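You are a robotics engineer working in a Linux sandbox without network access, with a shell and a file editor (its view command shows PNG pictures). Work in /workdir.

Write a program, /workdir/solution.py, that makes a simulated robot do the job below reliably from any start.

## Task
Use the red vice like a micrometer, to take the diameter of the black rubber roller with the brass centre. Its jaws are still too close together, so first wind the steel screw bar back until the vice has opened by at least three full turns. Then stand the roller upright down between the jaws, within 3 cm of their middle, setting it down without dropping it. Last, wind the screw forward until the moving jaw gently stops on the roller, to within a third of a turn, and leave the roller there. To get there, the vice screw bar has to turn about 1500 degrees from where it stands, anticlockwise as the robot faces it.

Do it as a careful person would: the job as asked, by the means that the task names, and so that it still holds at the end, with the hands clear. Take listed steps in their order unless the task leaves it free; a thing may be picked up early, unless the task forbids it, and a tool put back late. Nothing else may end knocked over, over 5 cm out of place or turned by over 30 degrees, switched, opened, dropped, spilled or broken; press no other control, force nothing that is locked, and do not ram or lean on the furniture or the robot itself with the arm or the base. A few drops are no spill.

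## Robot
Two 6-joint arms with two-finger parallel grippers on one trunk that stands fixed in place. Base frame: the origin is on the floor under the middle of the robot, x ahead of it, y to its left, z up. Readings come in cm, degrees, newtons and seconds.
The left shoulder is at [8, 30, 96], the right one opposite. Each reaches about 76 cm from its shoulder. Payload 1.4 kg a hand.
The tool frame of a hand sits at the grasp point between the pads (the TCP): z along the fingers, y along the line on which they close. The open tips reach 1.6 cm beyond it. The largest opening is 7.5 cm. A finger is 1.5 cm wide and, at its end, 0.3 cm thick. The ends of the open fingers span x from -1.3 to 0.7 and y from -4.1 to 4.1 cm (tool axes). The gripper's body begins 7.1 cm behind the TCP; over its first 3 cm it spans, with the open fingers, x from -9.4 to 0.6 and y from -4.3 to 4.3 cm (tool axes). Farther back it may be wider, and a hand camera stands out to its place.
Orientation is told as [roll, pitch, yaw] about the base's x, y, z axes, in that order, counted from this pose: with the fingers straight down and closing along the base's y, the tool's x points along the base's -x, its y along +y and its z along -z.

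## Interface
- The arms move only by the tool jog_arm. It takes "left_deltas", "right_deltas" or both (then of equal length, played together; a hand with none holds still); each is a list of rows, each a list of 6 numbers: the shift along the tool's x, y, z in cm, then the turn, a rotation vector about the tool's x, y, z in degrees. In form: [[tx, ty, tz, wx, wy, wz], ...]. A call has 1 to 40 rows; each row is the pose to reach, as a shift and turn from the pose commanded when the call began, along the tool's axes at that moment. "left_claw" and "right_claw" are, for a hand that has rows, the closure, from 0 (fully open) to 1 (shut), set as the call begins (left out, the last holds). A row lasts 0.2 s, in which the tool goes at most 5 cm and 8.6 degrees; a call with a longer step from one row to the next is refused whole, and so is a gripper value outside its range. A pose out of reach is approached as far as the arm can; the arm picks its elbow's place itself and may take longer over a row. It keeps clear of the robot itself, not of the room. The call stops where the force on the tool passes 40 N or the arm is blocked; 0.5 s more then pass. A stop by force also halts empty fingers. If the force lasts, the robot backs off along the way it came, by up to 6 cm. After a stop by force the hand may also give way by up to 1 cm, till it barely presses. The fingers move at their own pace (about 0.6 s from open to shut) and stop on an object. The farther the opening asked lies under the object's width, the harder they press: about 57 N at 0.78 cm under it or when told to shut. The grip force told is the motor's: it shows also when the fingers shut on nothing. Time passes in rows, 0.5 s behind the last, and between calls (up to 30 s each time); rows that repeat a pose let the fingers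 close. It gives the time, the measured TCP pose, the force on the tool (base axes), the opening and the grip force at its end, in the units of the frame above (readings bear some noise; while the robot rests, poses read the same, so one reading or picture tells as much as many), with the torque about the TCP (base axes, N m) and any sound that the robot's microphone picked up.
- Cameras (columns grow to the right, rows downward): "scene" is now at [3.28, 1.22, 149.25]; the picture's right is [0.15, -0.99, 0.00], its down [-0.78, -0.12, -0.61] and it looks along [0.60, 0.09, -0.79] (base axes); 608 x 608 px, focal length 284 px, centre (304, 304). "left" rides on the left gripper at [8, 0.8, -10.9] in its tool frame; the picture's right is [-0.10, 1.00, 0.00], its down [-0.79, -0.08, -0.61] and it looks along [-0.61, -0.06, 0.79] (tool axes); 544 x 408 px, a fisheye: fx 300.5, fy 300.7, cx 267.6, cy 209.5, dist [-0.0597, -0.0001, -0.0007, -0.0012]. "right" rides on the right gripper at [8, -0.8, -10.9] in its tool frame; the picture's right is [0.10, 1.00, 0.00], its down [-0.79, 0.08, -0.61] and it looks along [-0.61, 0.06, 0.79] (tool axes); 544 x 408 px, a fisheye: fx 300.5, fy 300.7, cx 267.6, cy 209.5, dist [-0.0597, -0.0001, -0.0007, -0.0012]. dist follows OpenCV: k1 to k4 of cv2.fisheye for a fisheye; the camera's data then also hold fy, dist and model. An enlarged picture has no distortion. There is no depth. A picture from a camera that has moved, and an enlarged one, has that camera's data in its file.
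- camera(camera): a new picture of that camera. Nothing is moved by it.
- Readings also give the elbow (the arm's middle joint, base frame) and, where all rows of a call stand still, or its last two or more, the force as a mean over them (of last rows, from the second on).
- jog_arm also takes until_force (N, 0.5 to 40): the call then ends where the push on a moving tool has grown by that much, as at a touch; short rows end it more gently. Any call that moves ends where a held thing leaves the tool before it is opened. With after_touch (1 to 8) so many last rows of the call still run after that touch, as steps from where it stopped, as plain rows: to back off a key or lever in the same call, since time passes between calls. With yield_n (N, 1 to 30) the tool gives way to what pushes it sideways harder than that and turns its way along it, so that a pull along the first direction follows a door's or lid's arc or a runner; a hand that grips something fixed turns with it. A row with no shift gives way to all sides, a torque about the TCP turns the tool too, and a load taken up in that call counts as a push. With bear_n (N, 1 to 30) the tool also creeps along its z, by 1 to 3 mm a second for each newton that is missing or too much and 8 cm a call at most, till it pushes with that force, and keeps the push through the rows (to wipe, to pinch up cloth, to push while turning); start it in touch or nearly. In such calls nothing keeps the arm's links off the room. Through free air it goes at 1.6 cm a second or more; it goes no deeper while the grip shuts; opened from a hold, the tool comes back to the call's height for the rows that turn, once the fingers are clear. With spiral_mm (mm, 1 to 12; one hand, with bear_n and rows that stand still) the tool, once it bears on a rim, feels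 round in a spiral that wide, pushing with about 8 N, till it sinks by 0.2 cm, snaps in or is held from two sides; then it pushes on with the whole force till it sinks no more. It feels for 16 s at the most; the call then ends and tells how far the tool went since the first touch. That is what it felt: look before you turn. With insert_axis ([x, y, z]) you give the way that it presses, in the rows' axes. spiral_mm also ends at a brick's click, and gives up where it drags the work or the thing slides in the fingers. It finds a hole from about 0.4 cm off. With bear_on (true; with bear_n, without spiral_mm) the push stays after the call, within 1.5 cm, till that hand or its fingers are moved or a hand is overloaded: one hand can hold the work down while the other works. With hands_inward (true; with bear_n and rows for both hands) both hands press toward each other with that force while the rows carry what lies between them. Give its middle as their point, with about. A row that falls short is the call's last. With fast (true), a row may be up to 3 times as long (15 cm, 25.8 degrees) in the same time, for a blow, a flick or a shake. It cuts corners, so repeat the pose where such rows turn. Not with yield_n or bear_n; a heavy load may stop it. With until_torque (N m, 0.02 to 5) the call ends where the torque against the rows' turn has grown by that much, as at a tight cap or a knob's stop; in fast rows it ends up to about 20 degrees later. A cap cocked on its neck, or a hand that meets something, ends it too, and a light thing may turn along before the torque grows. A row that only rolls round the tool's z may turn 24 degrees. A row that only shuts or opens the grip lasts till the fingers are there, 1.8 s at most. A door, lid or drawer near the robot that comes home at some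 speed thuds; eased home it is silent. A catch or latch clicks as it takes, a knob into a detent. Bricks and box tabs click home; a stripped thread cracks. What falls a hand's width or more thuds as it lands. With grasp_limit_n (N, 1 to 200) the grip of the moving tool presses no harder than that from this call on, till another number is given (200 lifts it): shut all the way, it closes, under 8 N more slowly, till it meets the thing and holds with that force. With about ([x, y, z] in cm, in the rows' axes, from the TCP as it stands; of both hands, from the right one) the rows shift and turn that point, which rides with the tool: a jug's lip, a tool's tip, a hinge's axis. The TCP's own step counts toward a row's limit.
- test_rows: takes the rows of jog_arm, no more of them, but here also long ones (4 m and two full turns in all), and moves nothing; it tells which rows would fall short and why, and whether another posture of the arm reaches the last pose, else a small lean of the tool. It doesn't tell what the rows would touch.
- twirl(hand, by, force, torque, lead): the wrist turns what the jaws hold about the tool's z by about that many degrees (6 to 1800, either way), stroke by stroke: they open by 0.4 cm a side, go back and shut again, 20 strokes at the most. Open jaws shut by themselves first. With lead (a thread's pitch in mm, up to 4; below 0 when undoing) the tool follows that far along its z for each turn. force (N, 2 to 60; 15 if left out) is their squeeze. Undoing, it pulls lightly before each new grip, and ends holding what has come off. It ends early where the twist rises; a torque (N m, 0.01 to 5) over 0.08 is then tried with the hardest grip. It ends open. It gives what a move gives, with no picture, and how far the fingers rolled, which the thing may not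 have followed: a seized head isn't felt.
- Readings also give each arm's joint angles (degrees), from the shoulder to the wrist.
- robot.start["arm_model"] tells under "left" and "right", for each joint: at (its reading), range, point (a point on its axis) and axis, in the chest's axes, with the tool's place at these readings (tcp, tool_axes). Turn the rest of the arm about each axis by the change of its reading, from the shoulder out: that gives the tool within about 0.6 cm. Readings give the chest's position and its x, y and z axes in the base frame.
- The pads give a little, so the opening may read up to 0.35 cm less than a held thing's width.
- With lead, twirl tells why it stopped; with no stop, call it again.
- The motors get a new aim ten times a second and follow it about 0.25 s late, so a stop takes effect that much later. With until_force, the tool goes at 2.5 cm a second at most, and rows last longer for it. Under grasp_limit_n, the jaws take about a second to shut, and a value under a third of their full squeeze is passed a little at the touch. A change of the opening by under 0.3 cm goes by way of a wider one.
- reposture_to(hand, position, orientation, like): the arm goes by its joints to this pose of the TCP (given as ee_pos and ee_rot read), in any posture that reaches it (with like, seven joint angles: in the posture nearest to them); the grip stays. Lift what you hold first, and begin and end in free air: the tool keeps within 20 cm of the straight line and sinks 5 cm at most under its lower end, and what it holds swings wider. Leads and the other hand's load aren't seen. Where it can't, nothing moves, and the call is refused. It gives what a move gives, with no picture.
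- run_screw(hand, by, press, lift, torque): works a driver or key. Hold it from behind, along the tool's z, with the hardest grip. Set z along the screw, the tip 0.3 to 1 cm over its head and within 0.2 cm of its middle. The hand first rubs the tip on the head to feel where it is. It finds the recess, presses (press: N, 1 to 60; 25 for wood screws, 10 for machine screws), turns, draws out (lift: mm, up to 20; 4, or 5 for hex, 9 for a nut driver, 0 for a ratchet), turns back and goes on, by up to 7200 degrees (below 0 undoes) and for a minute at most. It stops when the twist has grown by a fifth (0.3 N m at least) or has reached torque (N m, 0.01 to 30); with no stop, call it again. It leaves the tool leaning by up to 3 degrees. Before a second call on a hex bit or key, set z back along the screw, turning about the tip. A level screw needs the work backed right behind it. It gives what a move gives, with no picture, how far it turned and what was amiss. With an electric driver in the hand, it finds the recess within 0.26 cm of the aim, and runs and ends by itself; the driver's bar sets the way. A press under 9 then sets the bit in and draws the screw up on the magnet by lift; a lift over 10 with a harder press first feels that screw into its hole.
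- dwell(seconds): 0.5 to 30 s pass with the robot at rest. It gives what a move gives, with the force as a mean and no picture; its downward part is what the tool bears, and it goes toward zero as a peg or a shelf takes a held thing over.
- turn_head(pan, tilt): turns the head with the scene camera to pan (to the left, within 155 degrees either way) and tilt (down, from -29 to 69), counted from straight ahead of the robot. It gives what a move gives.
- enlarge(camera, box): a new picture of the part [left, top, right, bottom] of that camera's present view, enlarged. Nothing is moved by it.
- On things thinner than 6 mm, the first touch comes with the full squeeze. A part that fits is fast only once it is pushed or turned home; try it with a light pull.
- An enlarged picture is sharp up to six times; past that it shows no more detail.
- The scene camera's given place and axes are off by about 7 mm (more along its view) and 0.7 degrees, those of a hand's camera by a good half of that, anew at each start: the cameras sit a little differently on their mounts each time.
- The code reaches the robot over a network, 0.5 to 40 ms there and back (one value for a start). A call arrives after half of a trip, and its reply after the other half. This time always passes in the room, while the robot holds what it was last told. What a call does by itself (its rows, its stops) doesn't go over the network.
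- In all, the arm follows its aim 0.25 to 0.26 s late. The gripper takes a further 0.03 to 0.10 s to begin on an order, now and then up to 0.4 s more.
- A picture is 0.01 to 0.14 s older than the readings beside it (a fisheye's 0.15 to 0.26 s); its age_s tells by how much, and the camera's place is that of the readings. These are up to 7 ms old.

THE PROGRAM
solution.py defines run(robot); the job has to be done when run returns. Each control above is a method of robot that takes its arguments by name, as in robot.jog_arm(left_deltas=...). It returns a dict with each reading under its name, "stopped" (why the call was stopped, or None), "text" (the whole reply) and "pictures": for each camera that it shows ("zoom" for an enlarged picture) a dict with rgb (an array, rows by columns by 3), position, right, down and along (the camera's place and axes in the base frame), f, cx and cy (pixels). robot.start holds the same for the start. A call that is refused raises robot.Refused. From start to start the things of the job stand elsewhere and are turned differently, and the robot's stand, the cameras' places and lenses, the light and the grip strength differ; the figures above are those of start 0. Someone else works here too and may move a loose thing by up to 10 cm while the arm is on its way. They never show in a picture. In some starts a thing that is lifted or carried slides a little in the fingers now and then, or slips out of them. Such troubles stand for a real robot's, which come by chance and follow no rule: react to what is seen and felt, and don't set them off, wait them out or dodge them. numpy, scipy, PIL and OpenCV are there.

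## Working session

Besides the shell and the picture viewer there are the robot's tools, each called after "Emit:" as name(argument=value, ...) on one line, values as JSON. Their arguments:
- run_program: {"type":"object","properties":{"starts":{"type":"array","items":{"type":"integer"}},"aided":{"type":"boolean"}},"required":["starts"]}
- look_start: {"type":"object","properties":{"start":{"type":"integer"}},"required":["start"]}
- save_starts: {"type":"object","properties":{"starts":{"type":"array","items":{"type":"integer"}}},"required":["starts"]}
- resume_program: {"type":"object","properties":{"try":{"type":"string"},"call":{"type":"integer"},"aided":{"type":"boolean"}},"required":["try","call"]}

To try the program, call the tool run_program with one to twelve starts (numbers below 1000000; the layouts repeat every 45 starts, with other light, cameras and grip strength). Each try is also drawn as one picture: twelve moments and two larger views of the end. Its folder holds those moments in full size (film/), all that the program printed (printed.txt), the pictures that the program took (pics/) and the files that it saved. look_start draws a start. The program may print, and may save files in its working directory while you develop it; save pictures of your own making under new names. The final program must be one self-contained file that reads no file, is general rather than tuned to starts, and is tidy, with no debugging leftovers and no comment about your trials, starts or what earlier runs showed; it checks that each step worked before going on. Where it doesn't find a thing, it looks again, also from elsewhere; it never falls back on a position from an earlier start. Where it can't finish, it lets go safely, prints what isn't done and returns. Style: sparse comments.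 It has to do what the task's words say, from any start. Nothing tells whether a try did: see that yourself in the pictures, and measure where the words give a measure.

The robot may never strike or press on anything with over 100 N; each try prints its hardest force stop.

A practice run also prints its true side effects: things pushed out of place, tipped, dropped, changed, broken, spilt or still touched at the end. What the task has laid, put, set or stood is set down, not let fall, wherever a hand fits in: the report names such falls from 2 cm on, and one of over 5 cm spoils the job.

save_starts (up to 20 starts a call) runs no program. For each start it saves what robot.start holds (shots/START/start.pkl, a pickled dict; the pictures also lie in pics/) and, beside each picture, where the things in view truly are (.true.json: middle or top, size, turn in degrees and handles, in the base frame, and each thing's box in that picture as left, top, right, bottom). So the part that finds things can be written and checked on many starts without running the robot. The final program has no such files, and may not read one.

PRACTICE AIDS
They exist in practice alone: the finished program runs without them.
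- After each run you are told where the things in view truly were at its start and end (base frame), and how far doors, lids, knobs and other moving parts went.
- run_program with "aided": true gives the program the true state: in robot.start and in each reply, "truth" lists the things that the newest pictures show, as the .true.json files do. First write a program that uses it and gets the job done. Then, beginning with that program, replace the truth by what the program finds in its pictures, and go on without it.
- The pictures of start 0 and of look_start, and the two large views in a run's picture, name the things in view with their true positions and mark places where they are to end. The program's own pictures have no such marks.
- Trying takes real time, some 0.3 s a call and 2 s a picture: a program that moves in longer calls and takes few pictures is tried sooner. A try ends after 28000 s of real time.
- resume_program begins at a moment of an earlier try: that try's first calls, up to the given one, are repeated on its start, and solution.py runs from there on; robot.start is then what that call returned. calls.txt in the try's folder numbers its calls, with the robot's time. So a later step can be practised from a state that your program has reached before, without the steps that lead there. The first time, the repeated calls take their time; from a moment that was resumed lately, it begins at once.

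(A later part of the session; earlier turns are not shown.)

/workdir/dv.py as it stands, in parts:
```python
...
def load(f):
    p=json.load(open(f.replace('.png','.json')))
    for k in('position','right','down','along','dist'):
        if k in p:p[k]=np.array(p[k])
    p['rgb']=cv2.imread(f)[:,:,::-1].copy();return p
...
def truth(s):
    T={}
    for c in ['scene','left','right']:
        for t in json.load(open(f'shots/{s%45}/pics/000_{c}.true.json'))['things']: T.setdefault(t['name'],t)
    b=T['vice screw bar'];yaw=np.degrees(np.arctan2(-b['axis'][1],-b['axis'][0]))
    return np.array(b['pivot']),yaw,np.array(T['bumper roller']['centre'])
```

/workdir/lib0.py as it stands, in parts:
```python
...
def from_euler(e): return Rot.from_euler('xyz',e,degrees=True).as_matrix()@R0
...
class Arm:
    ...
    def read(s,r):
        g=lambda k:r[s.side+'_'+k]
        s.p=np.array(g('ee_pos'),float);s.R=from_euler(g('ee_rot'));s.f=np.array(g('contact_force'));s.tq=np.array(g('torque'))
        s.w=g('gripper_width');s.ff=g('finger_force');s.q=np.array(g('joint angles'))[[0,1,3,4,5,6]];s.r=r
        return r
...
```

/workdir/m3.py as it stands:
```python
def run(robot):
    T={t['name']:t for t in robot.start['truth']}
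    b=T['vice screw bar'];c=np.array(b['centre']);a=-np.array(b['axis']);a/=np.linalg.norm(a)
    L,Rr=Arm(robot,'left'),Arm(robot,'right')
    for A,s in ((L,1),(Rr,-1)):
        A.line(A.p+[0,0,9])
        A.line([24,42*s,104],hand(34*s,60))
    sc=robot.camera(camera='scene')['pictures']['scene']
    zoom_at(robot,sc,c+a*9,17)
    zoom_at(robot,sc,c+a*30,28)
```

View /workdir/v/a.png

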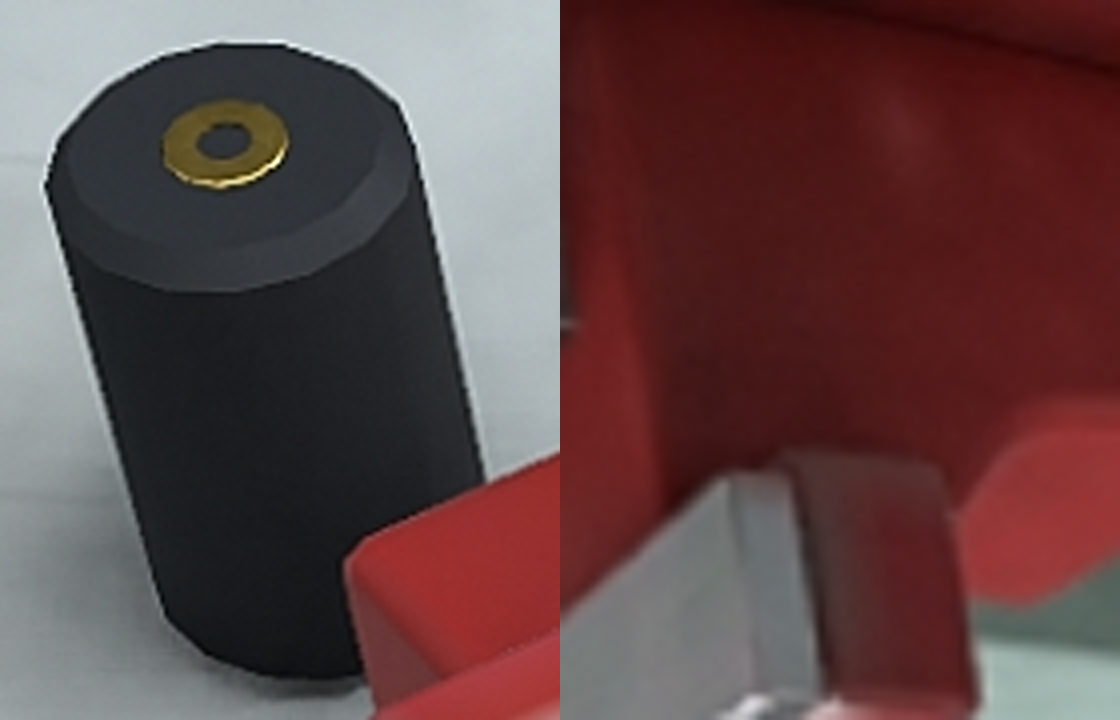

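```bash
mkdir -p /workdir/src; cd /workdir/src; cat > a_head.py <<'E'
"""Gauge the rubber roller in the red vice: wind open, stand the roller in, wind gently shut.

Lengths are in cm, angles in degrees. The vice's frame has its origin on the screw's axis in the
face of the fixed jaw, x along the screw away from the bar, and z up.
"""
import itertools
from collections import namedtuple

import cv2
import numpy as np
from scipy.ndimage import map_coordinates
from scipy.spatial.transform import Rotation

X, Y, Z = np.eye(3)
FINGERS_DOWN = np.diag([-1.0, 1.0, -1.0])

PITCH = 0.6
BENCH = -4.6
SLIDE_TOP = 1.3
JAW_TOP = 7.6
BAR_OUT = 7.55
BAR_REACH = 8.2
ROLLER_RADIUS = 2.6
ROLLER_HEIGHT = 7.8
FULL_OPENING = 7.5


class Trouble(Exception):
    """A step that cannot be finished."""


# ---------------------------------------------------------------- geometry

class Pose(namedtuple("Pose", "p R")):
    def place(self, points):
        return np.asarray(points, float) @ self.R.T + self.p

    def local(self, points):
        return (np.asarray(points, float) - self.p) @ self.R

    def shifted(self, by):
        return Pose(self.p + by, self.R)

    def carry(self, inner):
        return Pose(self.place(inner.p), self.R @ inner.R)

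    def inverse(self):
        return Pose(-self.p @ self.R, self.R.T)


def rotation(vector):
    return Rotation.from_rotvec(np.array(vector, float), degrees=True).as_matrix()


def turn_vector(matrix):
    return Rotation.from_matrix(matrix).as_rotvec(degrees=True)


def attitude(yaw, dip, roll=0.0):
    """Tool axes for fingers that point along yaw, dip below the level."""
    return rotation(Z * yaw) @ rotation(Y * (dip - 90)) @ FINGERS_DOWN @ rotation(Z * roll)


def unit(v):
    return v / (np.linalg.norm(v, axis=-1, keepdims=True) + 1e-12)


def bearing(v):
    return float(np.degrees(np.arctan2(v[1], v[0])))


def angle_between(a, b):
    return float(np.degrees(np.arccos(np.clip(unit(a) @ unit(b), -1, 1))))


def wrap(angle, period=360.0):
    return (angle + period / 2) % period - period / 2


def circle(radius, count):
    t = np.arange(count) * 2 * np.pi / count
    return radius * np.stack([np.cos(t), np.sin(t)], 1)


def line(start, end, step=3.0, turn=6.0):
    """Poses after start up to end, no farther apart than step and turn."""
    spin = turn_vector(start.R.T @ end.R)
    n = int(np.ceil(max(np.linalg.norm(end.p - start.p) / step, np.linalg.norm(spin) / turn, 1)))
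    return [Pose(start.p + (end.p - start.p) * k / n, start.R @ rotation(spin * k / n))
            for k in range(1, n + 1)]


class Prism:
    """A convex profile drawn out along one axis."""

    def __init__(self, profile, axis, low, high, red=False, moves=False):
        profile = np.array(profile, float)
        self.red, self.moves = red, moves
        self.corners = V = np.vstack([np.insert(profile, axis, end, axis=1) for end in (low, high)])
        n = len(profile)
        normals = unit(np.vstack([np.cross(np.roll(V[:n], -1, 0) - V[:n], V[n] - V[0]),
                                  V[0] - V[n], V[n] - V[0]]))
        on_face = np.vstack([V[:n], V[0], V[n]])
        self.normals = normals * np.sign(((on_face - V.mean(0)) * normals).sum(1))[:, None]
        self.levels = (self.normals * on_face).sum(1)
        self.edges = [(V[a], V[b]) for i in range(n)
                      for a, b in ((i, (i + 1) % n), (n + i, n + (i + 1) % n), (i, n + i))]

    def distance(self, points, gap=0.0):
        return ((points + X * gap * self.moves) @ self.normals.T - self.levels).max(-1)

    def hit(self, origin, rays, gap):
        slope = rays @ self.normals.T
        slope[np.abs(slope) < 1e-9] = 1e-9
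        t = (self.levels - self.normals @ (origin + X * gap * self.moves)) / slope
        enter = np.where(slope < 0, t, -np.inf).max(1)
        leave = np.where(slope > 0, t, np.inf).min(1)
        return np.where((enter < leave) & (enter > 0), enter, np.inf)


def block(x0, x1, y0, y1, z0, z1, **kind):
    return Prism([(x0, z0), (x1, z0), (x1, z1), (x0, z1)], 1, y0, y1, **kind)


def along_edges(edges, spacing):
    points, tangents = [], []
    for a, b in edges:
        n = max(1, int(np.linalg.norm(b - a) / spacing))
        points.append(a + np.outer((np.arange(n) + 0.5) / n, b - a))
        tangents.append(np.tile(unit(b - a), (n, 1)))
    return np.vstack(points), np.vstack(tangents)


def rounded_foot():
    centres = [(10.03, 6.6), (0.91, 6.6), (0.91, -6.6), (10.03, -6.6)]
    arc = circle(1.76, 12)
    return [np.add(c, arc[(3 * k + i) % 12]) for k, c in enumerate(centres) for i in range(4)]


VICE = [
    Prism(rounded_foot(), 2, BENCH, -3.42, red=True),
    block(0.97, 11.12, -3.89, 3.89, -3.42, 2.0, red=True),
    Prism([(0.97, 2.0), (4.13, 2.0), (3.62, JAW_TOP), (0.97, JAW_TOP)], 1, -3.89, 3.89, red=True),
    block(0.9, 2.48, -7, 7, 4.95, JAW_TOP, red=True),
    block(0, 0.9, -7, 7, 5.3, JAW_TOP + 0.02),
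    block(-2.48, -0.9, -7, 7, 4.95, JAW_TOP, red=True, moves=True),
    block(-0.9, 0, -7, 7, 5.3, JAW_TOP + 0.02, moves=True),
    Prism([(-5.61, -1.72), (-0.94, -1.72), (-0.94, JAW_TOP), (-3.19, JAW_TOP), (-5.61, 2.09)],
          1, -3.54, 3.54, red=True, moves=True),
    block(-0.94, 10.0, -2.14, 2.14, -1.9, SLIDE_TOP, moves=True),
    Prism(circle(1.45, 12), 0, -8.5, -5.61, moves=True),
]
TABLE = block(-1.0, 90, -150, 150, BENCH - 4, BENCH)
CLUTTER = [block(-1.0, 90, 22, 150, BENCH, BENCH + 9), block(-1.0, 90, -150, -26, BENCH, BENCH + 9)]
BAR_SWEEP = Prism(circle(BAR_REACH, 16), 0, -BAR_OUT - 0.6, -BAR_OUT + 0.6, moves=True)
ROBOT_PLATE = block(-8, 16.5, -43, 43, 80, 89.5)
ROLLER = np.vstack([np.insert(circle(ROLLER_RADIUS - chamfer, 28), 2, z, axis=1) for chamfer, z in
                    ((0.35, 0), (0, 0.35), (0, ROLLER_HEIGHT - 0.45), (0.35, ROLLER_HEIGHT - 0.1))])


def bar_direction(angle):
    """In the vice's frame; the angle grows anticlockwise as one faces the screw."""
    return np.array([0.0, -np.cos(np.radians(angle)), np.sin(np.radians(angle))])
E
cat > b_vision.py <<'E'


# ---------------------------------------------------------------- pictures

class View:
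    """A picture with its camera, and the maps in which edges are sought."""

    def __init__(self, picture, shift=0.0):
        self.rgb = np.asarray(picture["rgb"])
        self.eye = np.asarray(picture["position"], float) + shift
        self.axes = np.array([picture[k] for k in ("right", "down", "along")], float)
        self.f = np.array([picture["f"], picture.get("fy", picture["f"])], float)
        self.centre = np.array([picture["cx"], picture["cy"]], float)
        self.dist = picture["dist"] if picture.get("model") == "fisheye" else None
        self.size = np.array(self.rgb.shape[1::-1])
        self.smooth = cv2.GaussianBlur(self.rgb.astype(np.float32), (0, 0), 0.8)
        self.value = self.smooth.max(2)
        self.chroma = self.smooth[..., 0] - self.smooth[..., 1:].max(2)
        self.redness = self.chroma / (self.smooth[..., 0] + 15)
        self.hidden = np.zeros(self.value.shape, np.uint8)
        if self.dist is not None:
            rows, cols = np.indices(self.value.shape)
            self.hidden[np.hypot(cols - self.centre[0], rows - self.centre[1]) > 0.92 * self.f[0]] = 1

    def _bend(self, t):
        return 1 + sum(k * t ** (2 * i + 2) for i, k in enumerate(self.dist))

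    def project(self, points):
        c = (np.asarray(points, float) - self.eye) @ self.axes.T
        if self.dist is None:
            return self.centre + self.f * c[..., :2] / np.maximum(c[..., 2:], 1e-3)
        r = np.linalg.norm(c[..., :2], axis=-1, keepdims=True) + 1e-9
        t = np.minimum(np.arctan2(r, c[..., 2:]), 1.5)
        return self.centre + self.f * c[..., :2] / r * t * self._bend(t)

    def ray(self, pixel):
        xy = (np.asarray(pixel, float) - self.centre) / self.f
        if self.dist is None:
            return unit(np.append(xy, 1) @ self.axes)
        t = r = np.linalg.norm(xy) + 1e-9
        for _ in range(8):
            t = r / self._bend(t)
        return unit(np.append(xy / r * np.sin(t), np.cos(t)) @ self.axes)

    def scale_at(self, point):
        """Pixels to the centimetre."""
        depth = np.linalg.norm(point - self.eye) if self.dist is not None else (point - self.eye) @ self.axes[2]
        return self.f[0] / max(depth, 5.0)

    def sample(self, image, pixels, order=1, outside=np.nan):
        return map_coordinates(image, [pixels[..., 1] - 0.5, pixels[..., 0] - 0.5], order=order, cval=outside)

    def shows(self, pixels):
        return self.sample(self.hidden, pixels, 0, 1) == 0

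    def paint(self, mask, corners):
        """Fill in the outline of a convex body."""
        a, b = np.triu_indices(len(corners), 1) if self.dist is not None and len(corners) < 20 else (0, 0)
        points = np.vstack([corners, *(corners[a] * k + corners[b] * (1 - k) for k in (0.25, 0.5, 0.75))])
        pixels = np.clip(self.project(points) - 0.5, -3000, 3000)
        cv2.fillConvexPoly(mask, cv2.convexHull(np.round(pixels * 8).astype(np.int32)), 1, shift=3)
        return mask

    def hide(self, corners, margin=3):
        mask = self.paint(np.zeros_like(self.hidden), corners)
        self.hidden |= cv2.dilate(mask, np.ones((2 * margin + 1,) * 2, np.uint8))

    def red_step(self, pixels):
        red = self.sample(self.redness, pixels)
        return self.sample(self.chroma, pixels), (red[:, :-12] > 0.33) & (red[:, 12:] < 0.3)

    def dark_step(self, pixels):
        value, red = self.sample(self.value, pixels), self.sample(self.redness, pixels)
        inner, outer = value[:, :-12], value[:, 12:]
        return -value, (inner < 115) & (red[:, :-12] < 0.25) & (outer > 1.3 * inner + 10)


def find_edges(view, cue, pixels, normals, reach):
    """For each outline point, how far along its normal the picture's edge lies."""
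    steps = np.arange(-reach - 3, reach + 3.01, 0.5)
    probes = pixels[:, None] + normals[:, None] * steps[None, :, None]
    level, plausible = cue(probes)
    shown = view.shows(probes)
    drop, steps = np.nan_to_num(level[:, 5:-7] - level[:, 7:-5]), steps[6:-6]
    peak = (drop >= np.roll(drop, 1, 1)) & (drop >= np.roll(drop, -1, 1)) & (drop > 3)
    peak &= plausible & shown[:, :-12] & shown[:, 12:]
    peak[:, [0, -1]] = False
    merit = np.where(peak, np.sqrt(np.abs(drop)) * np.exp(-(steps / reach) ** 2), 0)
    rows, best = np.arange(len(pixels)), np.clip(merit.argmax(1), 1, len(steps) - 2)
    a, b, c = (drop[rows, best + k] for k in (-1, 0, 1))
    offset = steps[best] + 0.5 * np.clip(0.5 * (a - c) / np.minimum(a - 2 * b + c, -1e-6), -1, 1)
    return offset, merit[rows, best] > 0, shown[:, reach * 2] & shown[:, reach * 2 + 12]


Fit = namedtuple("Fit", "x share count doubt")


def fit_outline(view, cue, outline, spread, scale, reach, start=None):
    """Adjust parameters (zero give or take spread) until a model's outline lies on the picture's edges.

    outline(x) gives a function from parameters to points, and the outline's tangents and outward normals.
    """
    spread = np.asarray(spread, float)
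    x = np.zeros(len(spread)) if start is None else np.array(start, float)
    nothing = Fit(x, 0.0, 0, spread)
    for window in [*np.geomspace(max(reach * scale, 4), 3, 10), 3, 3]:
        window = int(round(window))
        points, tangents, outward = outline(x)
        here = points(x)
        if len(here) < 8:
            return nothing
        pixels = view.project(here)
        normals = unit(view.project(here + 0.05 * tangents) - pixels)[:, ::-1] * [-1, 1]
        normals *= np.sign(((view.project(here + 0.05 * outward) - pixels) * normals).sum(1))[:, None]
        offset, found, shown = find_edges(view, cue, pixels, normals, window)
        if found.sum() < 8:
            return nothing
        J = np.stack([((view.project(points(x + 0.01 * e)) - pixels) * normals).sum(1) / 0.01
                      for e in np.eye(len(x))], 1)[found]
        step = np.zeros(len(x))
        for _ in range(6):
            weight = 1 / (1 + ((offset[found] - J @ step) / (0.3 * window)) ** 2) / (0.7 * window) ** 2
            information = (J.T * weight) @ J + np.diag(spread ** -2.0)
            step = np.linalg.solve(information, (J.T * weight) @ offset[found] - x / spread ** 2)
        x = x + step
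    good = int((found & (np.abs(offset) < max(1.3, 0.09 * scale))).sum())
    return Fit(x, good / max(shown.sum(), 1), good, np.sqrt(np.diag(np.linalg.inv(information))))


def nudged(pose, x, pivot=(0, 0, 0)):
    """The pose moved by x[:3] and turned by x[3:6] about pivot, all in its own axes."""
    spin = rotation(x[3:6])
    return pose.carry(Pose(x[:3] + pivot - spin @ pivot, spin))


# ---------------------------------------------------------------- the vice in pictures

VICE_EDGES = [along_edges(part.edges, 0.5) for part in VICE]
VICE_POINTS, VICE_TANGENTS = (np.vstack(column) for column in zip(*VICE_EDGES))
VICE_MOVES = np.concatenate([np.full(len(e[0]), part.moves) for part, e in zip(VICE, VICE_EDGES)])
RED_CORNERS = [(part.corners, part.moves) for part in VICE if part.red]


def first_hit(eye, targets, gap):
    """Distance to the vice along the rays to the targets, and whether it is red there."""
    parts = VICE + [TABLE]
    hits = np.array([part.hit(eye, unit(targets - eye), gap) for part in parts])
    depth = hits.min(0)
    return depth, np.array([part.red for part in parts])[hits.argmin(0)] & np.isfinite(depth)


def red_mask(view, pose, gap):
    mask = np.zeros_like(view.hidden)
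    for corners, moves in RED_CORNERS:
        view.paint(mask, pose.place(corners - X * gap * moves))
    return mask


def fit_vice(view, guess, gap, shift, tilt, slack):
    """The vice's pose and gap near a guess, with the fit; shift, tilt and slack say how near."""
    pivot = np.array([-gap / 2, 0, 3.0])

    def outline(x):
        pose, opening = nudged(guess, x, pivot), gap + x[6]
        eye, points = pose.local(view.eye), VICE_POINTS - np.outer(VICE_MOVES, X * opening)
        side = unit(np.cross(VICE_TANGENTS, points - eye))
        (d0, r0), (d1, r1), (_, r2), (_, r3) = (first_hit(eye, points + side * s, opening)
                                                for s in (0.01, -0.01, 0.25, -0.25))
        keep = (np.maximum(d0, d1) > np.linalg.norm(points - eye, axis=1) - 0.15)
        keep &= (r0 != r1) & (r0 == r2) & (r1 == r3)
        outward = side * np.where(r0, -1, 1)[:, None]
        return (lambda y: nudged(guess, y, pivot).place(VICE_POINTS[keep] - np.outer(VICE_MOVES[keep], X * (gap + y[6]))),
                VICE_TANGENTS[keep] @ pose.R.T, outward[keep] @ pose.R.T)

    spread = [shift] * 3 + [tilt] * 3 + [slack]
    scale = view.scale_at(guess.place(pivot))
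    starts = [np.zeros(3)] + [sign * shift * axis for axis in (Y, Z, X) for sign in (1, -1)]
    best = None
    for start in starts:
        fit = fit_outline(view, view.red_step, outline, spread, scale, min(shift + 0.5, 2.5), np.r_[start, 0, 0, 0, 0])
        if best is None or fit.share * fit.count > best.share * best.count:
            best = fit
        if best.share > 0.7 and best.count > 50:
            break
    return nudged(guess, best.x, pivot), gap + best.x[6], best


def red_blobs(view, join):
    """Masks of the picture's red patches, the largest first."""
    red = (view.redness > 0.4).astype(np.uint8)
    count, labels = cv2.connectedComponents(cv2.dilate(red, np.ones((join, join), np.uint8)))
    areas = np.bincount(labels[red > 0], minlength=count)
    return [(labels == k) & (red > 0) for k in np.argsort(-areas)[:6] if k and areas[k] > 150]


def blob_centre(mask):
    return np.argwhere(mask).mean(0)[::-1] + 0.5


def match_vice(view, blob):
    """A rough pose and gap of a level vice that would fill this red patch."""
    centre, area = blob_centre(blob), blob.sum()
    ray = view.ray(centre)
    best = (0.0, None, None)
    for yaw, gap in itertools.product(bearing(ray) + np.arange(-100, 101, 10), (2.5, 5.0, 7.5)):
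        pose = Pose(view.eye + ray * 15 * view.f[0] / np.sqrt(area), rotation(Z * yaw))
        for _ in range(3):
            mask = red_mask(view, pose, gap) > 0
            if not mask.any():
                break
            far = np.linalg.norm(pose.p - view.eye)
            moved = pose.p + (ray - view.ray(blob_centre(mask))) * far
            pose = Pose(view.eye + (moved - view.eye) * np.sqrt(mask.sum() / area), pose.R)
        mask = red_mask(view, pose, gap) > 0
        overlap = (mask & blob).sum() / (mask | blob).sum()
        if overlap > best[0]:
            best = (overlap, pose, gap)
    return best


def bar_angle(view, vice, gap):
    """The direction of the screw bar (modulo 180), and how clearly it stands out."""
    angles = np.arange(0, 360, 2.0)
    radii, across = np.arange(2.0, 7.0, 0.2), np.arange(-0.7, 0.71, 0.07)
    hub, eye = -X * (gap + BAR_OUT), vice.local(view.eye)
    grey = view.smooth.mean(2)
    strength = []
    for angle in angles:
        axis = bar_direction(angle)
        side = unit(np.cross(axis, hub - eye))
        points = hub + radii[:, None, None] * axis + across[None, :, None] * side
        pixels = view.project(vice.place(points))
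        shown = view.shows(pixels).all(1)
        if shown.sum() < 8:
            strength.append(np.nan)
            continue
        slope = np.diff(view.sample(grey, pixels[shown]), axis=1)
        strength.append(np.sqrt(np.abs(np.median(slope, 0))).mean() ** 2)
    both = np.reshape(strength, (2, -1))
    score = np.sqrt(np.nan_to_num(np.where(np.isnan(both), both[::-1] / 2, both)).prod(0))
    best = score.argmax()
    off = wrap(angles[:90] - angles[best], 180)
    near = np.abs(off) <= 8
    weight = np.maximum(score[near] - 0.6 * score[best], 0) + 1e-9
    return angles[best] + off[near] @ weight / weight.sum(), score[best] / (score[np.abs(off) > 16].max() + 1e-6)


# ---------------------------------------------------------------- roller and fingers in pictures

def fit_roller(view, guess, spread, reach):
    """The roller's pose (origin in its foot) near a guess, with the fit."""
    pivot = Z * ROLLER_HEIGHT / 2

    def outline(x):
        pose = nudged(guess, np.append(x, 0), pivot)
        eye = pose.local(view.eye)
        sight = unit(pivot - eye)
        first = unit(np.cross(sight, [0.3, 0.5, 0.8]))
        flat = (ROLLER - eye) @ np.array([first, np.cross(sight, first)]).T / ((ROLLER - eye) @ sight)[:, None]
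        hull = ROLLER[cv2.convexHull((1000 * flat).astype(np.float32), returnPoints=False)[:, 0]]
        points, tangents = along_edges(zip(hull, np.roll(hull, -1, 0)), 0.4)
        side = unit(np.cross(tangents, points - eye))
        side *= np.sign(((points - pivot) * side).sum(1))[:, None]
        return lambda y: nudged(guess, np.append(y, 0), pivot).place(points), tangents @ pose.R.T, side @ pose.R.T

    fit = fit_outline(view, view.dark_step, outline, spread, view.scale_at(guess.place(pivot)), reach)
    return nudged(guess, np.append(fit.x, 0), pivot), fit


def dark_blobs(view):
    """Masks of the dark, colourless patches that are thick enough to be the roller."""
    usual = np.percentile(view.value[view.hidden == 0], 70)
    dark = ((view.value < 0.5 * usual) & (view.redness < 0.25) & (view.hidden == 0)).astype(np.uint8)
    dark = cv2.morphologyEx(dark, cv2.MORPH_OPEN, np.ones((7, 7), np.uint8))
    count, labels, stats, _ = cv2.connectedComponentsWithStats(dark)
    return [labels == k for k in range(1, count) if stats[k, cv2.CC_STAT_AREA] > 200]


def shows_brass(view, roller):
    ring = np.vstack([np.insert(circle(r, 16), 2, ROLLER_HEIGHT, axis=1) for r in (0.5, 0.7, 0.9)])
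    pixels = view.project(roller.place(ring))
    red, green, blue = (view.sample(view.smooth[..., k], pixels) for k in range(3))
    return np.mean((red > 1.3 * blue + 8) & (green > 1.15 * blue + 5)) > 0.2


def finger_bodies(opening):
    """Corners of the two fingers and the gripper's body, in the tool's frame."""
    h = opening / 2
    finger = np.array([(0.65, h, 1.6), (-0.5, h, 1.6), (0.65, h + 0.3, 1.6), (-0.5, h + 0.3, 1.6),
                       (0.4, h + 1.3, -2.6), (-1.6, h, -7), (-1.6, h + 2.4, -5.5), (-7.5, h, -5), (-7.5, h, -7)])
    body = np.array(list(itertools.product((-9.4, 0.6), (-5, 5), (-10, -7))))
    return [finger, finger * [1, -1, 1], body]


def fit_fingers(view, tool, opening):
    """How far the hand's camera sits from its stated place (tool axes), judged by the fingertips."""
    h = opening / 2
    inner = np.array([(0.6, h, 1.6), (-0.5, h, 1.6), (-2.0, h, 0.1)])
    outer = np.array([(0.65, h + 0.27, 1.6), (0.5, h + 0.97, -1.5)])
    points, tangents = along_edges([(inner[0], inner[1]), (inner[1], inner[2]), (outer[0], outer[1])], 0.15)
    outward = np.where(points[:, 1:2] > h + 0.1, Y, -Y)
    points, tangents, outward = (np.vstack([a, a * [1, -1, 1]]) for a in (points, tangents, outward))

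    def outline(_):
        return lambda y: tool.place(points - y), tangents @ tool.R.T, outward @ tool.R.T

    return fit_outline(view, view.dark_step, outline, [0.5] * 3, view.scale_at(tool.p), 1.3)
E
cd /workdir; cat > dv2.py <<'E'
import json,pickle,glob,sys,time
for f in ('a_head','b_vision'): exec(open(f'/workdir/src/{f}.py').read())
np.set_printoptions(precision=2,suppress=True,linewidth=200)
def loadpic(f):
    p=json.load(open(f.replace('.png','.json')));p['rgb']=cv2.imread(f)[:,:,::-1].copy();return p
def truth(s):
    T={}
    for c in ['scene','left','right']:
        for t in json.load(open(f'/workdir/shots/{s%45}/pics/000_{c}.true.json'))['things']: T.setdefault(t['name'],t)
    b=T['vice screw bar'];R=rotation(Z*bearing(-np.array(b['axis'])))
    return Pose(np.array(b['pivot'])+R@[10.45,0,0],R),np.array(T['bumper roller']['centre'])-Z*3.9
def startof(f): return int(f.split('_start')[1].split('/')[0])
def toolpose(d,h): return Pose(np.array(d[h+'_ee_pos']),Rotation.from_euler('xyz',d[h+'_ee_rot'],degrees=True).as_matrix()@FINGERS_DOWN)
def overlay(view,pts,sc=1,I=None,col=(0,255,0)):
    if I is None:
        I=cv2.resize(view.rgb[:,:,::-1],None,fx=sc,fy=sc,interpolation=cv2.INTER_CUBIC)
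        e=cv2.morphologyEx(cv2.resize(view.hidden,None,fx=sc,fy=sc),cv2.MORPH_GRADIENT,np.ones((2,2),np.uint8));I[e>0]=(255,200,0)
    for u in view.project(pts)*sc:
        if abs(u).max()<5000: cv2.circle(I,(int(u[0]),int(u[1])),0,col,-1)
    return I
def vicepts(view,pose,gap):
    P=VICE_POINTS-np.outer(VICE_MOVES,X*gap);e=pose.local(view.eye)
    return pose.place(P[first_hit(e,P,gap)[0]>np.linalg.norm(P-e,axis=1)-.1])
E
cat > t9.py <<'E'
from dv2 import *
O=[];W=[]
for s in range(50):
    d=pickle.load(open(f'shots/{s}/start.pkl','rb'))
    for h in('left','right'):
        v=View(d['pictures'][h]);T=toolpose(d,h);f=fit_fingers(v,T,d[h+'_gripper_width']);O.append(np.r_[f.x,f.share,f.doubt])
        if len(W)<4 and s>1:
            v=View(d['pictures'][h],T.R@f.x)
            for b in finger_bodies(7.5):v.hide(T.place(b))
            W.append(overlay(v,T.place(np.vstack(finger_bodies(7.5)))))
O=np.array(O);print(O.mean(0),O.std(0),np.sort(O[:,3])[:12],O[::2].mean(0),O[1::2].mean(0))
cv2.imwrite('v/a.png',np.hstack(W[:3]))
for dd in sorted(glob.glob('runs/008*')):
    f1,f2=sorted(glob.glob(dd+'/pics/*zoom.png'));T,rp=truth(startof(f1));t0=time.time()
    v=View(loadpic(f1));ov,P,g=match_vice(v,red_blobs(v,25)[0]);t1=time.time()
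    P2,g2,fit=fit_vice(v,P,g,2.5,5,2)
    print(dd,round(ov,2),T.local(P.p),g,'->',T.local(P2.p),turn_vector(T.R.T@P2.R),round(g2,2),round(fit.share,2),fit.count,np.array(bar_angle(v,P2,g2)),round(t1-t0,1),round(time.time()-t1,1))
    v=View(loadpic(f2))
    r,fit=fit_roller(v,Pose(P2.place(T.local(rp)),P2.R),[2,2,.01,.01,.01],2);print('    roller',P2.local(r.p)-T.local(rp),fit.share,fit.count,shows_brass(v,r))
E
python3 t9.py
```

```text
[-0.01  0.02  0.15  0.93  0.03  0.02  0.08] [0.35 0.27 0.37 0.11 0.01 0.   0.03] [0.29 0.44 0.65 0.67 0.74 0.76 0.8  0.8  0.8  0.81 0.82 0.82] [-0.02  0.02  0.12  0.94  0.03  0.02  0.08] [0.01 0.03 0.19 0.91 0.03 0.02 0.08]
runs/008_start10 0.7 [ 4.25 -4.37 -7.33] 5.0 -> [ 0.18 -0.09 -0.73] [0.54 0.27 0.04] 4.86 0.75 200 [-0.09 13.9 ] 0.4 0.2
    roller [-0.36 -0.05 -0.  ] 0.9848484848484849 65 True
runs/008_start15 0.69 [ 3.19  3.14 -6.17] 5.0 -> [-0.51 -0.08  0.01] [-0.31  0.07  0.44] 4.87 0.79 213 [-0.39  4.7 ] 0.3 0.2
    roller [-0.56 -0.08 -0.  ] 1.0 66 True
runs/008_start21 0.7 [ 3.76  3.29 -6.79] 5.0 -> [-0.34  0.09 -0.18] [ 0.04  0.37 -0.3 ] 4.86 0.8 213 [-0.6   5.93] 0.4 0.3
    roller [-0.5  -0.04 -0.  ] 1.0 66 True
runs/008_start33 0.66 [ 4.94 -2.95 -7.4 ] 5.0 -> [ 0.53  0.61 -0.34] [0.3  0.33 0.98] 4.84 0.79 211 [0.22 9.96] 0.4 0.2
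    roller [-0.58 -0.04 -0.  ] 1.0 66 True
runs/008_start34 0.65 [ 5.14  0.15 -7.88] 2.5 -> [ 3.79  1.78 -7.25] [  1.65  -9.2  -99.1 ] 2.01 0.1 30 [58.35  1.06] 0.4 1.5
    roller [-0. -0. -0.] 0.0 0 False
runs/008_start37 0.68 [ 5.92 -1.67 -6.55] 2.5 -> [ 5.85 -2.54 -7.1 ] [  2.47   2.6  -89.63] 3.33 0.12 33 [13.92  1.44] 0.4 1.6
    roller [1.69 1.45 0.  ] 0.12121212121212122 8 False
runs/008_start4 0.64 [ 7.35  0.   -7.73] 2.5 -> [  7.32   0.18 -12.05] [ -6.55  -2.56 -88.53] 3.36 0.12 38 [49.54  5.16] 0.4 1.6
    roller [-0. -0. -0.] 0.0 0 True
runs/008_start6 0.65 [ 6.63 -0.36 -8.  ] 2.5 -> [ 7.1   1.53 -8.82] [ -0.62   0.43 -93.63] 2.59 0.12 37 [49.29  1.99] 0.4 1.6
    roller [-0. -0.  0.] 0.0 0 False
```

View /workdir/v/a.png

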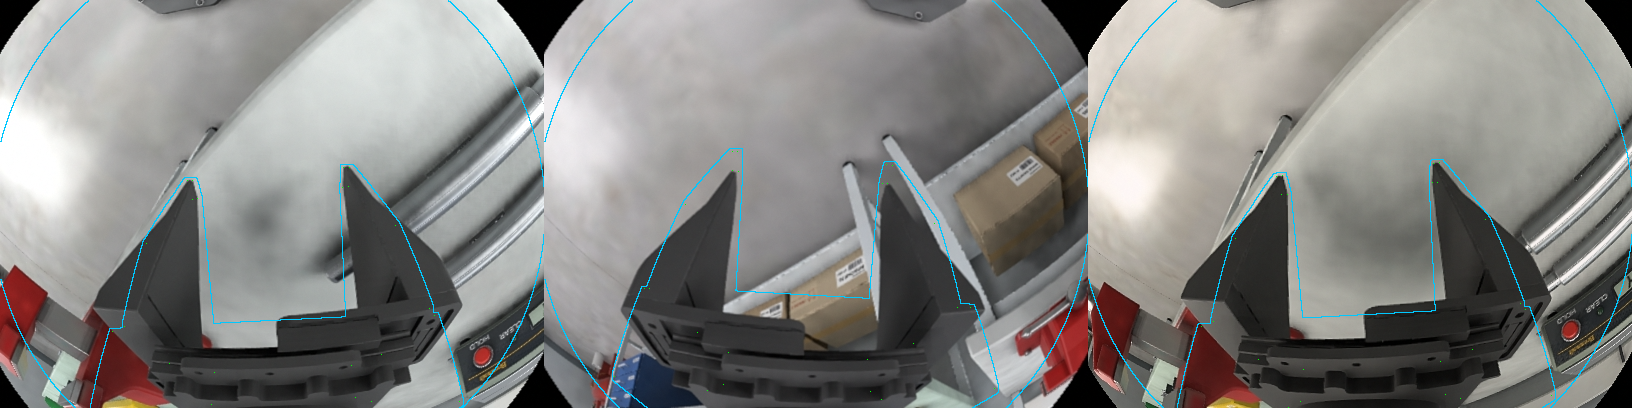

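```bash
cd /workdir; python3 - <<'E'
import re
p='src/a_head.py';s=open(p).read()
a=s.index("    block(0, 0.9, -7, 7, 5.3");b=s.index("    Prism([(-5.61, -1.72)")
s=s[:a]+"""    block(0, 0.9, -7, 7, 5.3, JAW_TOP + 0.02),
    block(-0.9, 0, -7, 7, 5.3, JAW_TOP + 0.02, moves=True),
    block(-2.48, -0.9, -7, 7, 4.95, JAW_TOP, red=True, moves=True),
"""+s[b:]
s=s.replace("""    block(-0.94, 10.0, -2.14, 2.14, -1.9, SLIDE_TOP, moves=True),
    Prism(circle(1.45, 12), 0, -8.5, -5.61, moves=True),
]
""","""    Prism(circle(1.45, 12), 0, -8.5, -5.61, moves=True),
    block(-0.94, 10.0, -2.14, 2.14, -1.9, SLIDE_TOP, moves=True),
]
""").replace("VICE = [\n","# Back to front, then the slide.\nVICE = [\n")
open(p,'w').write(s)
p='src/b_vision.py';s=open(p).read()
s=s.replace("RED_CORNERS = [(part.corners, part.moves) for part in VICE if part.red]\n","")
s=s.replace("""    for corners, moves in RED_CORNERS:
        view.paint(mask, pose.place(corners - X * gap * moves))
    return mask""","""    for part in VICE[:-1]:
        view.paint(mask, pose.place(part.corners - X * gap * part.moves), int(part.red))
    return mask > 0""")
s=s.replace("def paint(self, mask, corners):","def paint(self, mask, corners, value=1):").replace("astype(np.int32)), 1, shift=3)","astype(np.int32)), value, shift=3)")
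s=s.replace("red_mask(view, pose, gap) > 0","red_mask(view, pose, gap)").replace("view.redness > 0.4","view.redness > 0.33")
s=s.replace('''"""A rough pose and gap of a level vice that would fill this red patch."""''','''"""Rough poses and gaps of a level vice that would fill this red patch, the likeliest first."""''')
s=s.replace("    best = (0.0, None, None)\n","    matches = []\n").replace("""        overlap = (mask & blob).sum() / (mask | blob).sum()
        if overlap > best[0]:
            best = (overlap, pose, gap)
    return best""","""        matches.append(((mask & blob).sum() / (mask | blob).sum(), pose, gap))
    return sorted(matches, key=lambda match: -match[0])""")
s=s.replace("(0.4, h + 1.3, -2.6), (-1.6, h, -7), (-1.6, h + 2.4, -5.5), (-7.5, h, -5), (-7.5, h, -7)])","(0.4, h + 1.3, -2.6), (-1.6, h, -7), (-1.6, h + 2.8, -6.2), (-6.5, h, -5), (-6.5, h, -7)])")
s=s.replace("""    return fit_outline(view, view.dark_step, outline, [0.5] * 3, view.scale_at(tool.p), 1.3)""","""    starts = [np.array([x, y, 0.0]) for x in (0, 0.7, -0.7) for y in (0, 0.5, -0.5)]
    return max((fit_outline(view, view.dark_step, outline, [0.5] * 3, view.scale_at(tool.p), 0.7, start)
                for start in starts), key=lambda fit: fit.share)""")
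open(p,'w').write(s)
s=open('t9.py').read()
s=s.replace("ov,P,g=match_vice(v,red_blobs(v,25)[0]);","M=match_vice(v,red_blobs(v,25)[0]);ov,P,g=M[0];")
s+='''
for f in ['runs/007_start24/pics/011_left.png','runs/007_start24/pics/013_left.png','runs/007_start5/pics/010_left.png','runs/007_start5/pics/012_left.png','runs/007_start14/pics/013_right.png']:
    T,rp=truth(startof(f));v=View(loadpic(f));P,g,fit=fit_vice(v,T,4.8,2.5,5,.5)
    r,f2=fit_roller(v,Pose(P.place(T.local(rp)),P.R),[1,1,1,.01,.01],1.5)
    print(f,T.local(P.p),round(g,2),round(fit.share,2),fit.count,'roller',P.local(r.p)-T.local(rp),round(f2.share,2),f2.doubt,np.array(bar_angle(v,P,g)))
'''
open('t9.py','w').write(s)
E
python3 t9.py
```

```text
[0.01 0.03 0.16 0.93 0.03 0.02 0.08] [0.36 0.27 0.37 0.08 0.   0.   0.01] [0.65 0.65 0.67 0.73 0.76 0.8  0.8  0.8  0.81 0.82 0.82 0.83] [-0.01  0.04  0.11  0.95  0.03  0.01  0.08] [0.03 0.03 0.2  0.92 0.03 0.02 0.08]
runs/008_start10 0.87 [-0.24  0.23 -0.29] 5.0 -> [ 0.14 -0.05 -0.68] [0.56 0.27 0.01] 4.85 0.77 204 [ 0.01 13.43] 0.4 0.2
    roller [-0.37 -0.04 -0.  ] 0.9848484848484849 65 True
runs/008_start15 0.86 [-0.58  0.1  -0.19] 5.0 -> [-0.53 -0.1   0.04] [-0.31  0.07  0.45] 4.87 0.81 219 [-0.32  5.14] 0.4 0.3
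    roller [-0.56 -0.09 -0.  ] 1.0 66 True
runs/008_start21 0.8 [-1.51 -0.75  1.36] 5.0 -> [-0.37  0.07 -0.13] [ 0.03  0.38 -0.28] 4.85 0.81 216 [-0.62  6.02] 0.4 0.3
    roller [-0.5  -0.05 -0.  ] 1.0 66 True
runs/008_start33 0.8 [ 0.88 -0.01 -1.24] 5.0 -> [ 0.51  0.62 -0.31] [0.31 0.33 0.97] 4.83 0.84 225 [0.05 9.03] 0.4 0.2
    roller [-0.59 -0.04 -0.  ] 1.0 66 True
runs/008_start34 0.78 [-1.21  0.67 -0.95] 5.0 -> [-1.51  1.12 -0.13] [0.11 0.65 0.92] 4.84 0.8 214 [0.14 9.76] 0.4 0.3
    roller [-0.46 -0.   -0.  ] 0.9545454545454546 63 True
runs/008_start37 0.88 [-0.9   0.25  1.24] 5.0 -> [-0.4   0.01  0.77] [ 0.22 -0.06  0.21] 4.82 0.8 213 [179.53   8.12] 0.5 0.2
    roller [-0.5  -0.02 -0.  ] 1.0 66 True
runs/008_start4 0.88 [-0.57  0.65  1.24] 5.0 -> [0.04 0.55 0.75] [-0.01 -0.09 -0.21] 4.85 0.76 196 [-0.27 15.26] 0.4 0.2
    roller [-0.51  0.05 -0.  ] 0.8787878787878788 58 True
runs/008_start6 0.86 [-1.    0.54  1.03] 5.0 -> [-0.22  0.28  0.21] [ 0.23  0.03 -0.35] 4.84 0.81 213 [179.2    9.68] 0.4 0.2
    roller [-0.55 -0.01 -0.  ] 1.0 66 True
runs/007_start24/pics/011_left.png [ 0.65  1.62 -2.02] 4.81 0.92 258 roller [-0.18 -0.23 -0.2 ] 1.0 [0.31 0.27 0.15 0.01 0.01] [5.18 1.31]
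runs/007_start24/pics/013_left.png [ 0.38  1.53 -1.98] 4.81 0.91 226 roller [-0.21 -0.19 -0.2 ] 0.91 [0.29 0.26 0.16 0.01 0.01] [5.07 1.15]
runs/007_start5/pics/010_left.png [0.66 0.17 0.32] 4.82 0.85 228 roller [-0.16 -0.11 -0.29] 1.0 [0.33 0.14 0.22 0.01 0.01] [7.2  1.23]
runs/007_start5/pics/012_left.png [0.78 0.99 0.41] 4.78 0.85 242 roller [-0.35  0.08 -0.17] 1.0 [0.46 0.34 0.33 0.01 0.01] [1.68 2.76]
runs/007_start14/pics/013_right.png [-0.15 -0.11  1.76] 4.78 0.83 240 roller [ 0.19  0.53 -0.46] 0.64 [0.36 0.39 0.24 0.01 0.01] [178.27   2.36]
```

```bash
cd /workdir/src; cat > c_arm.py <<'E'


# ---------------------------------------------------------------- arms

SHOULDER_HEIGHT, SHOULDER_AHEAD, UPPER_ARM, FOREARM, ELBOW_BEND = 96.0, 2.0, 26.4, 25.23, 13.8
WRIST_LINK, HAND_LENGTH, HAND_OFFSET = 7.39, 16.65, 4.36
JOINT_LOW = np.array([-140, -85, 26, -88, -88, -118])
JOINT_HIGH = np.array([140, 118, 175, 88, 88, 118])


def hand_spheres(opening):
    """Centres (tool frame) and radii of balls that fill the fingers, and of those that fill the rest."""
    h = opening / 2
    finger = [(0.45, 0.15, 1.4, 0.25), (-0.4, 0.15, 1.4, 0.25), (0.35, 0.25, 0.4, 0.3), (-1.4, 0.2, 0.4, 0.3),
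              (0.25, 0.35, -0.7, 0.4), (-2.4, 0.3, -0.7, 0.4), (0.1, 0.5, -1.9, 0.5), (-3.4, 0.4, -2, 0.5),
              (-0.1, 0.7, -3.3, 0.7), (-0.5, 1, -5, 1), (-5, 0.6, -4.5, 1)]
    fingers = [(x, s * (h + y), z, r) for x, y, z, r in finger for s in (1, -1)]
    rest = [(x, y, -8.3, 1.5) for x in (-0.9, -7.9) for y in (-3.8, 0, 3.8)]
    rest += [(-4.4, 0, -12, 3.3), (-4.4, 0, -16.6, 4.2), (1, 0, -12, 1), (3.5, 0, -12, 1), (6, 0, -12, 1),
             (8.9, 0, -12.1, 2.7)]
    return np.array(fingers), np.array(rest)


class Arm:
    def __init__(self, robot, side):
        self.robot, self.side = robot, side
        self.sign = 1 if side == "left" else -1
        self.base = np.array([6.0, 30.0 * self.sign, SHOULDER_HEIGHT])
        self.camera_shift, self.camera_share = np.zeros(3), 0.0
        self.read(robot.start)
        self.aim = self.pose

    def read(self, reply):
        def get(name):
            return np.array(reply[f"{self.side}_{name}"], float)

        R = Rotation.from_euler("xyz", get("ee_rot"), degrees=True).as_matrix() @ FINGERS_DOWN
        self.pose = Pose(get("ee_pos"), R)
        self.force, self.opening = get("contact_force"), float(get("gripper_width"))
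        return reply

    def joints(self, p, R):
        """Joint angles for tool poses (arrays of them too); the elbow's is below its range when out of reach."""
        x, z = R[..., 0], R[..., 2]
        w = p - z * HAND_LENGTH - x * HAND_OFFSET - self.base
        swing = np.arctan2(w[..., 1], w[..., 0])
        out = np.stack([np.cos(swing), np.sin(swing), 0 * swing], -1)
        pitch = (np.arctan2((z * out).sum(-1), z[..., 2]) + 1) % (2 * np.pi) - 1
        side = np.arcsin(np.clip((z * np.cross(Z, out)).sum(-1), -1, 1))
        r = np.hypot(w[..., 0], w[..., 1]) - SHOULDER_AHEAD - WRIST_LINK * np.sin(pitch)
        h = w[..., 2] - WRIST_LINK * np.cos(pitch)
        c = (r * r + h * h - UPPER_ARM ** 2 - FOREARM ** 2) / (2 * UPPER_ARM * FOREARM)
        bend = np.arccos(np.clip(c, -1, 1)) - np.maximum(c - 1, 0) * 5
        lift = np.arctan2(r, h) - np.arctan2(FOREARM * np.sin(bend), UPPER_ARM + FOREARM * np.cos(bend))
        x0 = out * np.cos(pitch)[..., None] - Z * np.sin(pitch)[..., None]
        roll = np.arctan2((np.cross(z, x0) * x).sum(-1), (x0 * x).sum(-1))
        elbow = bend + np.radians(ELBOW_BEND)
        return np.degrees(np.stack([swing, lift, elbow, pitch - lift - elbow, side, roll], -1))

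    def links(self, q):
        """Elbow, wrist and tool pose for joint angles (arrays of them too)."""
        swing, lift, elbow, pitch, side, roll = (np.radians(q[..., k:k + 1]) for k in range(6))
        out = X * np.cos(swing) + Y * np.sin(swing)

        def slope(a):
            return out * np.sin(a) + Z * np.cos(a)

        at_elbow = self.base + out * SHOULDER_AHEAD + UPPER_ARM * slope(lift)
        at_wrist = at_elbow + FOREARM * slope(lift + elbow - np.radians(ELBOW_BEND))
        ahead, x0 = slope(lift + elbow + pitch), slope(lift + elbow + pitch + np.pi / 2)
        z = ahead * np.cos(side) + np.cross(Z, out) * np.sin(side)
        x = x0 * np.cos(roll) + np.cross(z, x0) * np.sin(roll)
        tcp = at_wrist + WRIST_LINK * ahead + HAND_LENGTH * z + HAND_OFFSET * x
        return at_elbow, at_wrist, Pose(tcp, np.stack([x, np.cross(z, x), z], -1))

    def slack(self, p, R):
        """Degrees left to the nearest joint limit."""
        q = self.joints(p, R)
        return np.minimum(q - JOINT_LOW, JOINT_HIGH - q).min(-1)

    def sweep(self, start, end):
        """Poses from start to end with every joint moving evenly."""
        a, b = self.joints(*start), self.joints(*end)
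        n = int(np.abs(b - a).max() / 2) + 1
        fine = [Pose(*pose) for pose in zip(*self.links(a + np.outer(np.arange(1, n + 1) / n, b - a))[2])]
        poses = [start]
        for pose, following in zip(fine[:-1], fine[1:]):
            if len(line(poses[-1], following, 4.0, 7.5)) > 1:
                poses += line(poses[-1], pose, 4.5, 8.0)
        return poses[1:] + line(poses[-1], end, 4.5, 8.0)

    def follow(self, poses, claw=None, **options):
        """Go through the poses; False if the arm stopped or fell short on the way."""
        for first in range(0, len(poses), 40):
            batch = poses[first:first + 40]
            call = {f"{self.side}_deltas": [[*map(float, self.aim.local(p)), *map(float, turn_vector(self.aim.R.T @ R))]
                                            for p, R in batch]}
            if claw is not None:
                call[f"{self.side}_claw"] = float(claw)
            reply = self.read(self.robot.jog_arm(**call, **options))
            if reply["stopped"] or any(key.startswith(f"{self.side} hand out of reach") for key in reply):
                self.aim = self.pose
                return False
            self.aim = batch[-1]
        return True

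    def go(self, pose, step=3.0, **options):
        return self.follow(line(self.aim, pose, step), **options)

    def grip(self, opening, **options):
        return self.follow([self.aim] * 5, claw=np.clip(1 - opening / FULL_OPENING, 0, 1), **options)

    def picture(self):
        """A picture of the hand's camera, with the fingers masked out."""
        self.read(self.robot.dwell(seconds=0.5))
        picture = self.robot.camera(camera=self.side)["pictures"][self.side]
        self.calibrate(picture)
        view = View(picture, self.pose.R @ self.camera_shift)
        for corners in finger_bodies(self.opening):
            view.hide(self.pose.place(corners))
        return view

    def calibrate(self, picture):
        if self.camera_share < 0.85 and self.opening > FULL_OPENING - 0.2:
            fit = fit_fingers(View(picture), self.pose, self.opening)
            if fit.share > max(self.camera_share, 0.5):
                self.camera_shift, self.camera_share = fit.x - Z * 0.1, fit.share

    def rest_pose(self):
        return Pose(np.array([20.0, 48.0 * self.sign, 104.0]), attitude(52 * self.sign, 60))
E
cat > x_dev.py <<'E'


# ---- dev
np.set_printoptions(precision=2,suppress=True,linewidth=220)
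def show(a,tag=''):
    print(tag,a.side,'p',a.pose.p,'err',a.pose.p-a.aim.p,'F',a.force,'w',a.opening,'q',a.joints(*a.pose).round(0))
def scene_zoom(robot,whole,point,half):
    u=whole.project(point);h=int(half*whole.scale_at(point));x,y=int(u[0])-h,int(u[1])-h
    return View(robot.enlarge(camera='scene',box=[x,y,x+2*h,y+2*h])['pictures']['zoom'])
E
cat > ../m4.py <<'E'
def run(robot):
    T={t['name']:t for t in robot.start['truth']}
    b=T['vice screw bar'];R=rotation(Z*bearing(-np.array(b['axis'])));vice=Pose(np.array(b['pivot'])+R@[10.7,0,0],R)
    arms=[Arm(robot,s) for s in('left','right')]
    for a in arms:
        a.calibrate(robot.start['pictures'][a.side]);print(a.camera_shift,a.camera_share)
        a.go(a.pose.shifted(Z*9));a.follow(a.sweep(a.aim,a.rest_pose()));show(a)
    yaw=bearing(R[:,0])
    a,Rv=(arms[1],attitude(0,8,0)) if yaw>10 else (arms[0],attitude(-35,0,30))
    Q=np.array([-.3,0,.1]);gap=4.8;drift=np.zeros(3)
    def at(ang,out,gap,r=5.5): return vice.carry(Pose(bar_direction(ang)*r-X*(gap+BAR_OUT+out)-Rv@Q,Rv)).shifted(drift)
    def look(tag):
        nonlocal drift
        v=a.picture();P,g,fit=fit_vice(v,vice.shifted(drift),gap,2,5,.1)
        tool=P.inverse().carry(a.pose);drift=a.pose.p-vice.place(tool.p)
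        tr={t['name']:t for t in robot.dwell(seconds=.5).get('truth',[])}
        print(tag,'Q',tool.place(Q)+X*(gap+BAR_OUT),'drift',drift,turn_vector(vice.R.T@P.R),round(fit.share,2),fit.count,fit.doubt[:3],'bar',np.array(bar_angle(v,P,g)),tr.get('vice screw bar',{}).get('now'))
    print(a.follow(a.sweep(a.aim,at(90,8,gap).shifted(Z*8))));show(a)
    a.go(at(90,8,gap));look('far');a.grip(0,grasp_limit_n=15)
    for ang in(90,180,270,0,90):
        a.go(at(ang,4,gap));look(ang)
    a.go(at(90,0,gap),step=1);show(a);look('in')
    ang=90
    for k in range(16):
        g0=gap;gap=4.8+max(0,ang+90+12-180)/600
        ok=a.follow([at(ang+15*i,0,g0+(gap-g0)*i/6) for i in range(1,7)]);ang+=90
        t=vice.R@bar_direction(ang+90);print(ok,ang,'lag',round((a.aim.p-a.pose.p)@t,2),'F',round(a.force@t,1),a.force)
        if k%4==1: look(ang)
    a.follow([at(ang+13*i,0,gap) for i in range(1,7)]);ang+=78;look(ang)
E
cd ..; cat src/a_head.py src/b_vision.py src/c_arm.py src/x_dev.py m4.py > solution.py; python3 - <<'E'
import pickle,numpy as np
exec(open('/workdir/solution.py').read())
class R:pass
r=R();r.start=pickle.load(open('/workdir/shots/24/start.pkl','rb'))
for s in('left','right'):
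    a=Arm(r,s);q=a.joints(*a.pose);print(q,r.start[s+'_joint angles'],a.links(q)[2].p-a.pose.p,a.links(q)[0],r.start[s+'_elbow'],a.joints(*a.rest_pose()),len(a.sweep(a.pose,a.rest_pose())))
E
```

```text
[-0.17 26.38 92.99 61.24 -0.5   0.33] [0.2, 26.5, 0.0, 92.8, 61.3, 89.5, -0.3] [0. 0. 0.] [ 19.73  29.96 119.65] [19.74, 30.32, 119.92] [ 52.16 -26.06 113.08  62.98  -0.08   0.14] 10
[-61.55  23.25  98.03  58.21  -0.73 -61.55] [-61.5, 23.4, 0.0, 97.9, 58.3, 90.7, -61.5] [ 0.  0. -0.] [ 11.92 -40.92 120.26] [12.17, -40.85, 120.02] [-52.16 -26.06 113.08  62.98   0.08  -0.14] 11
```

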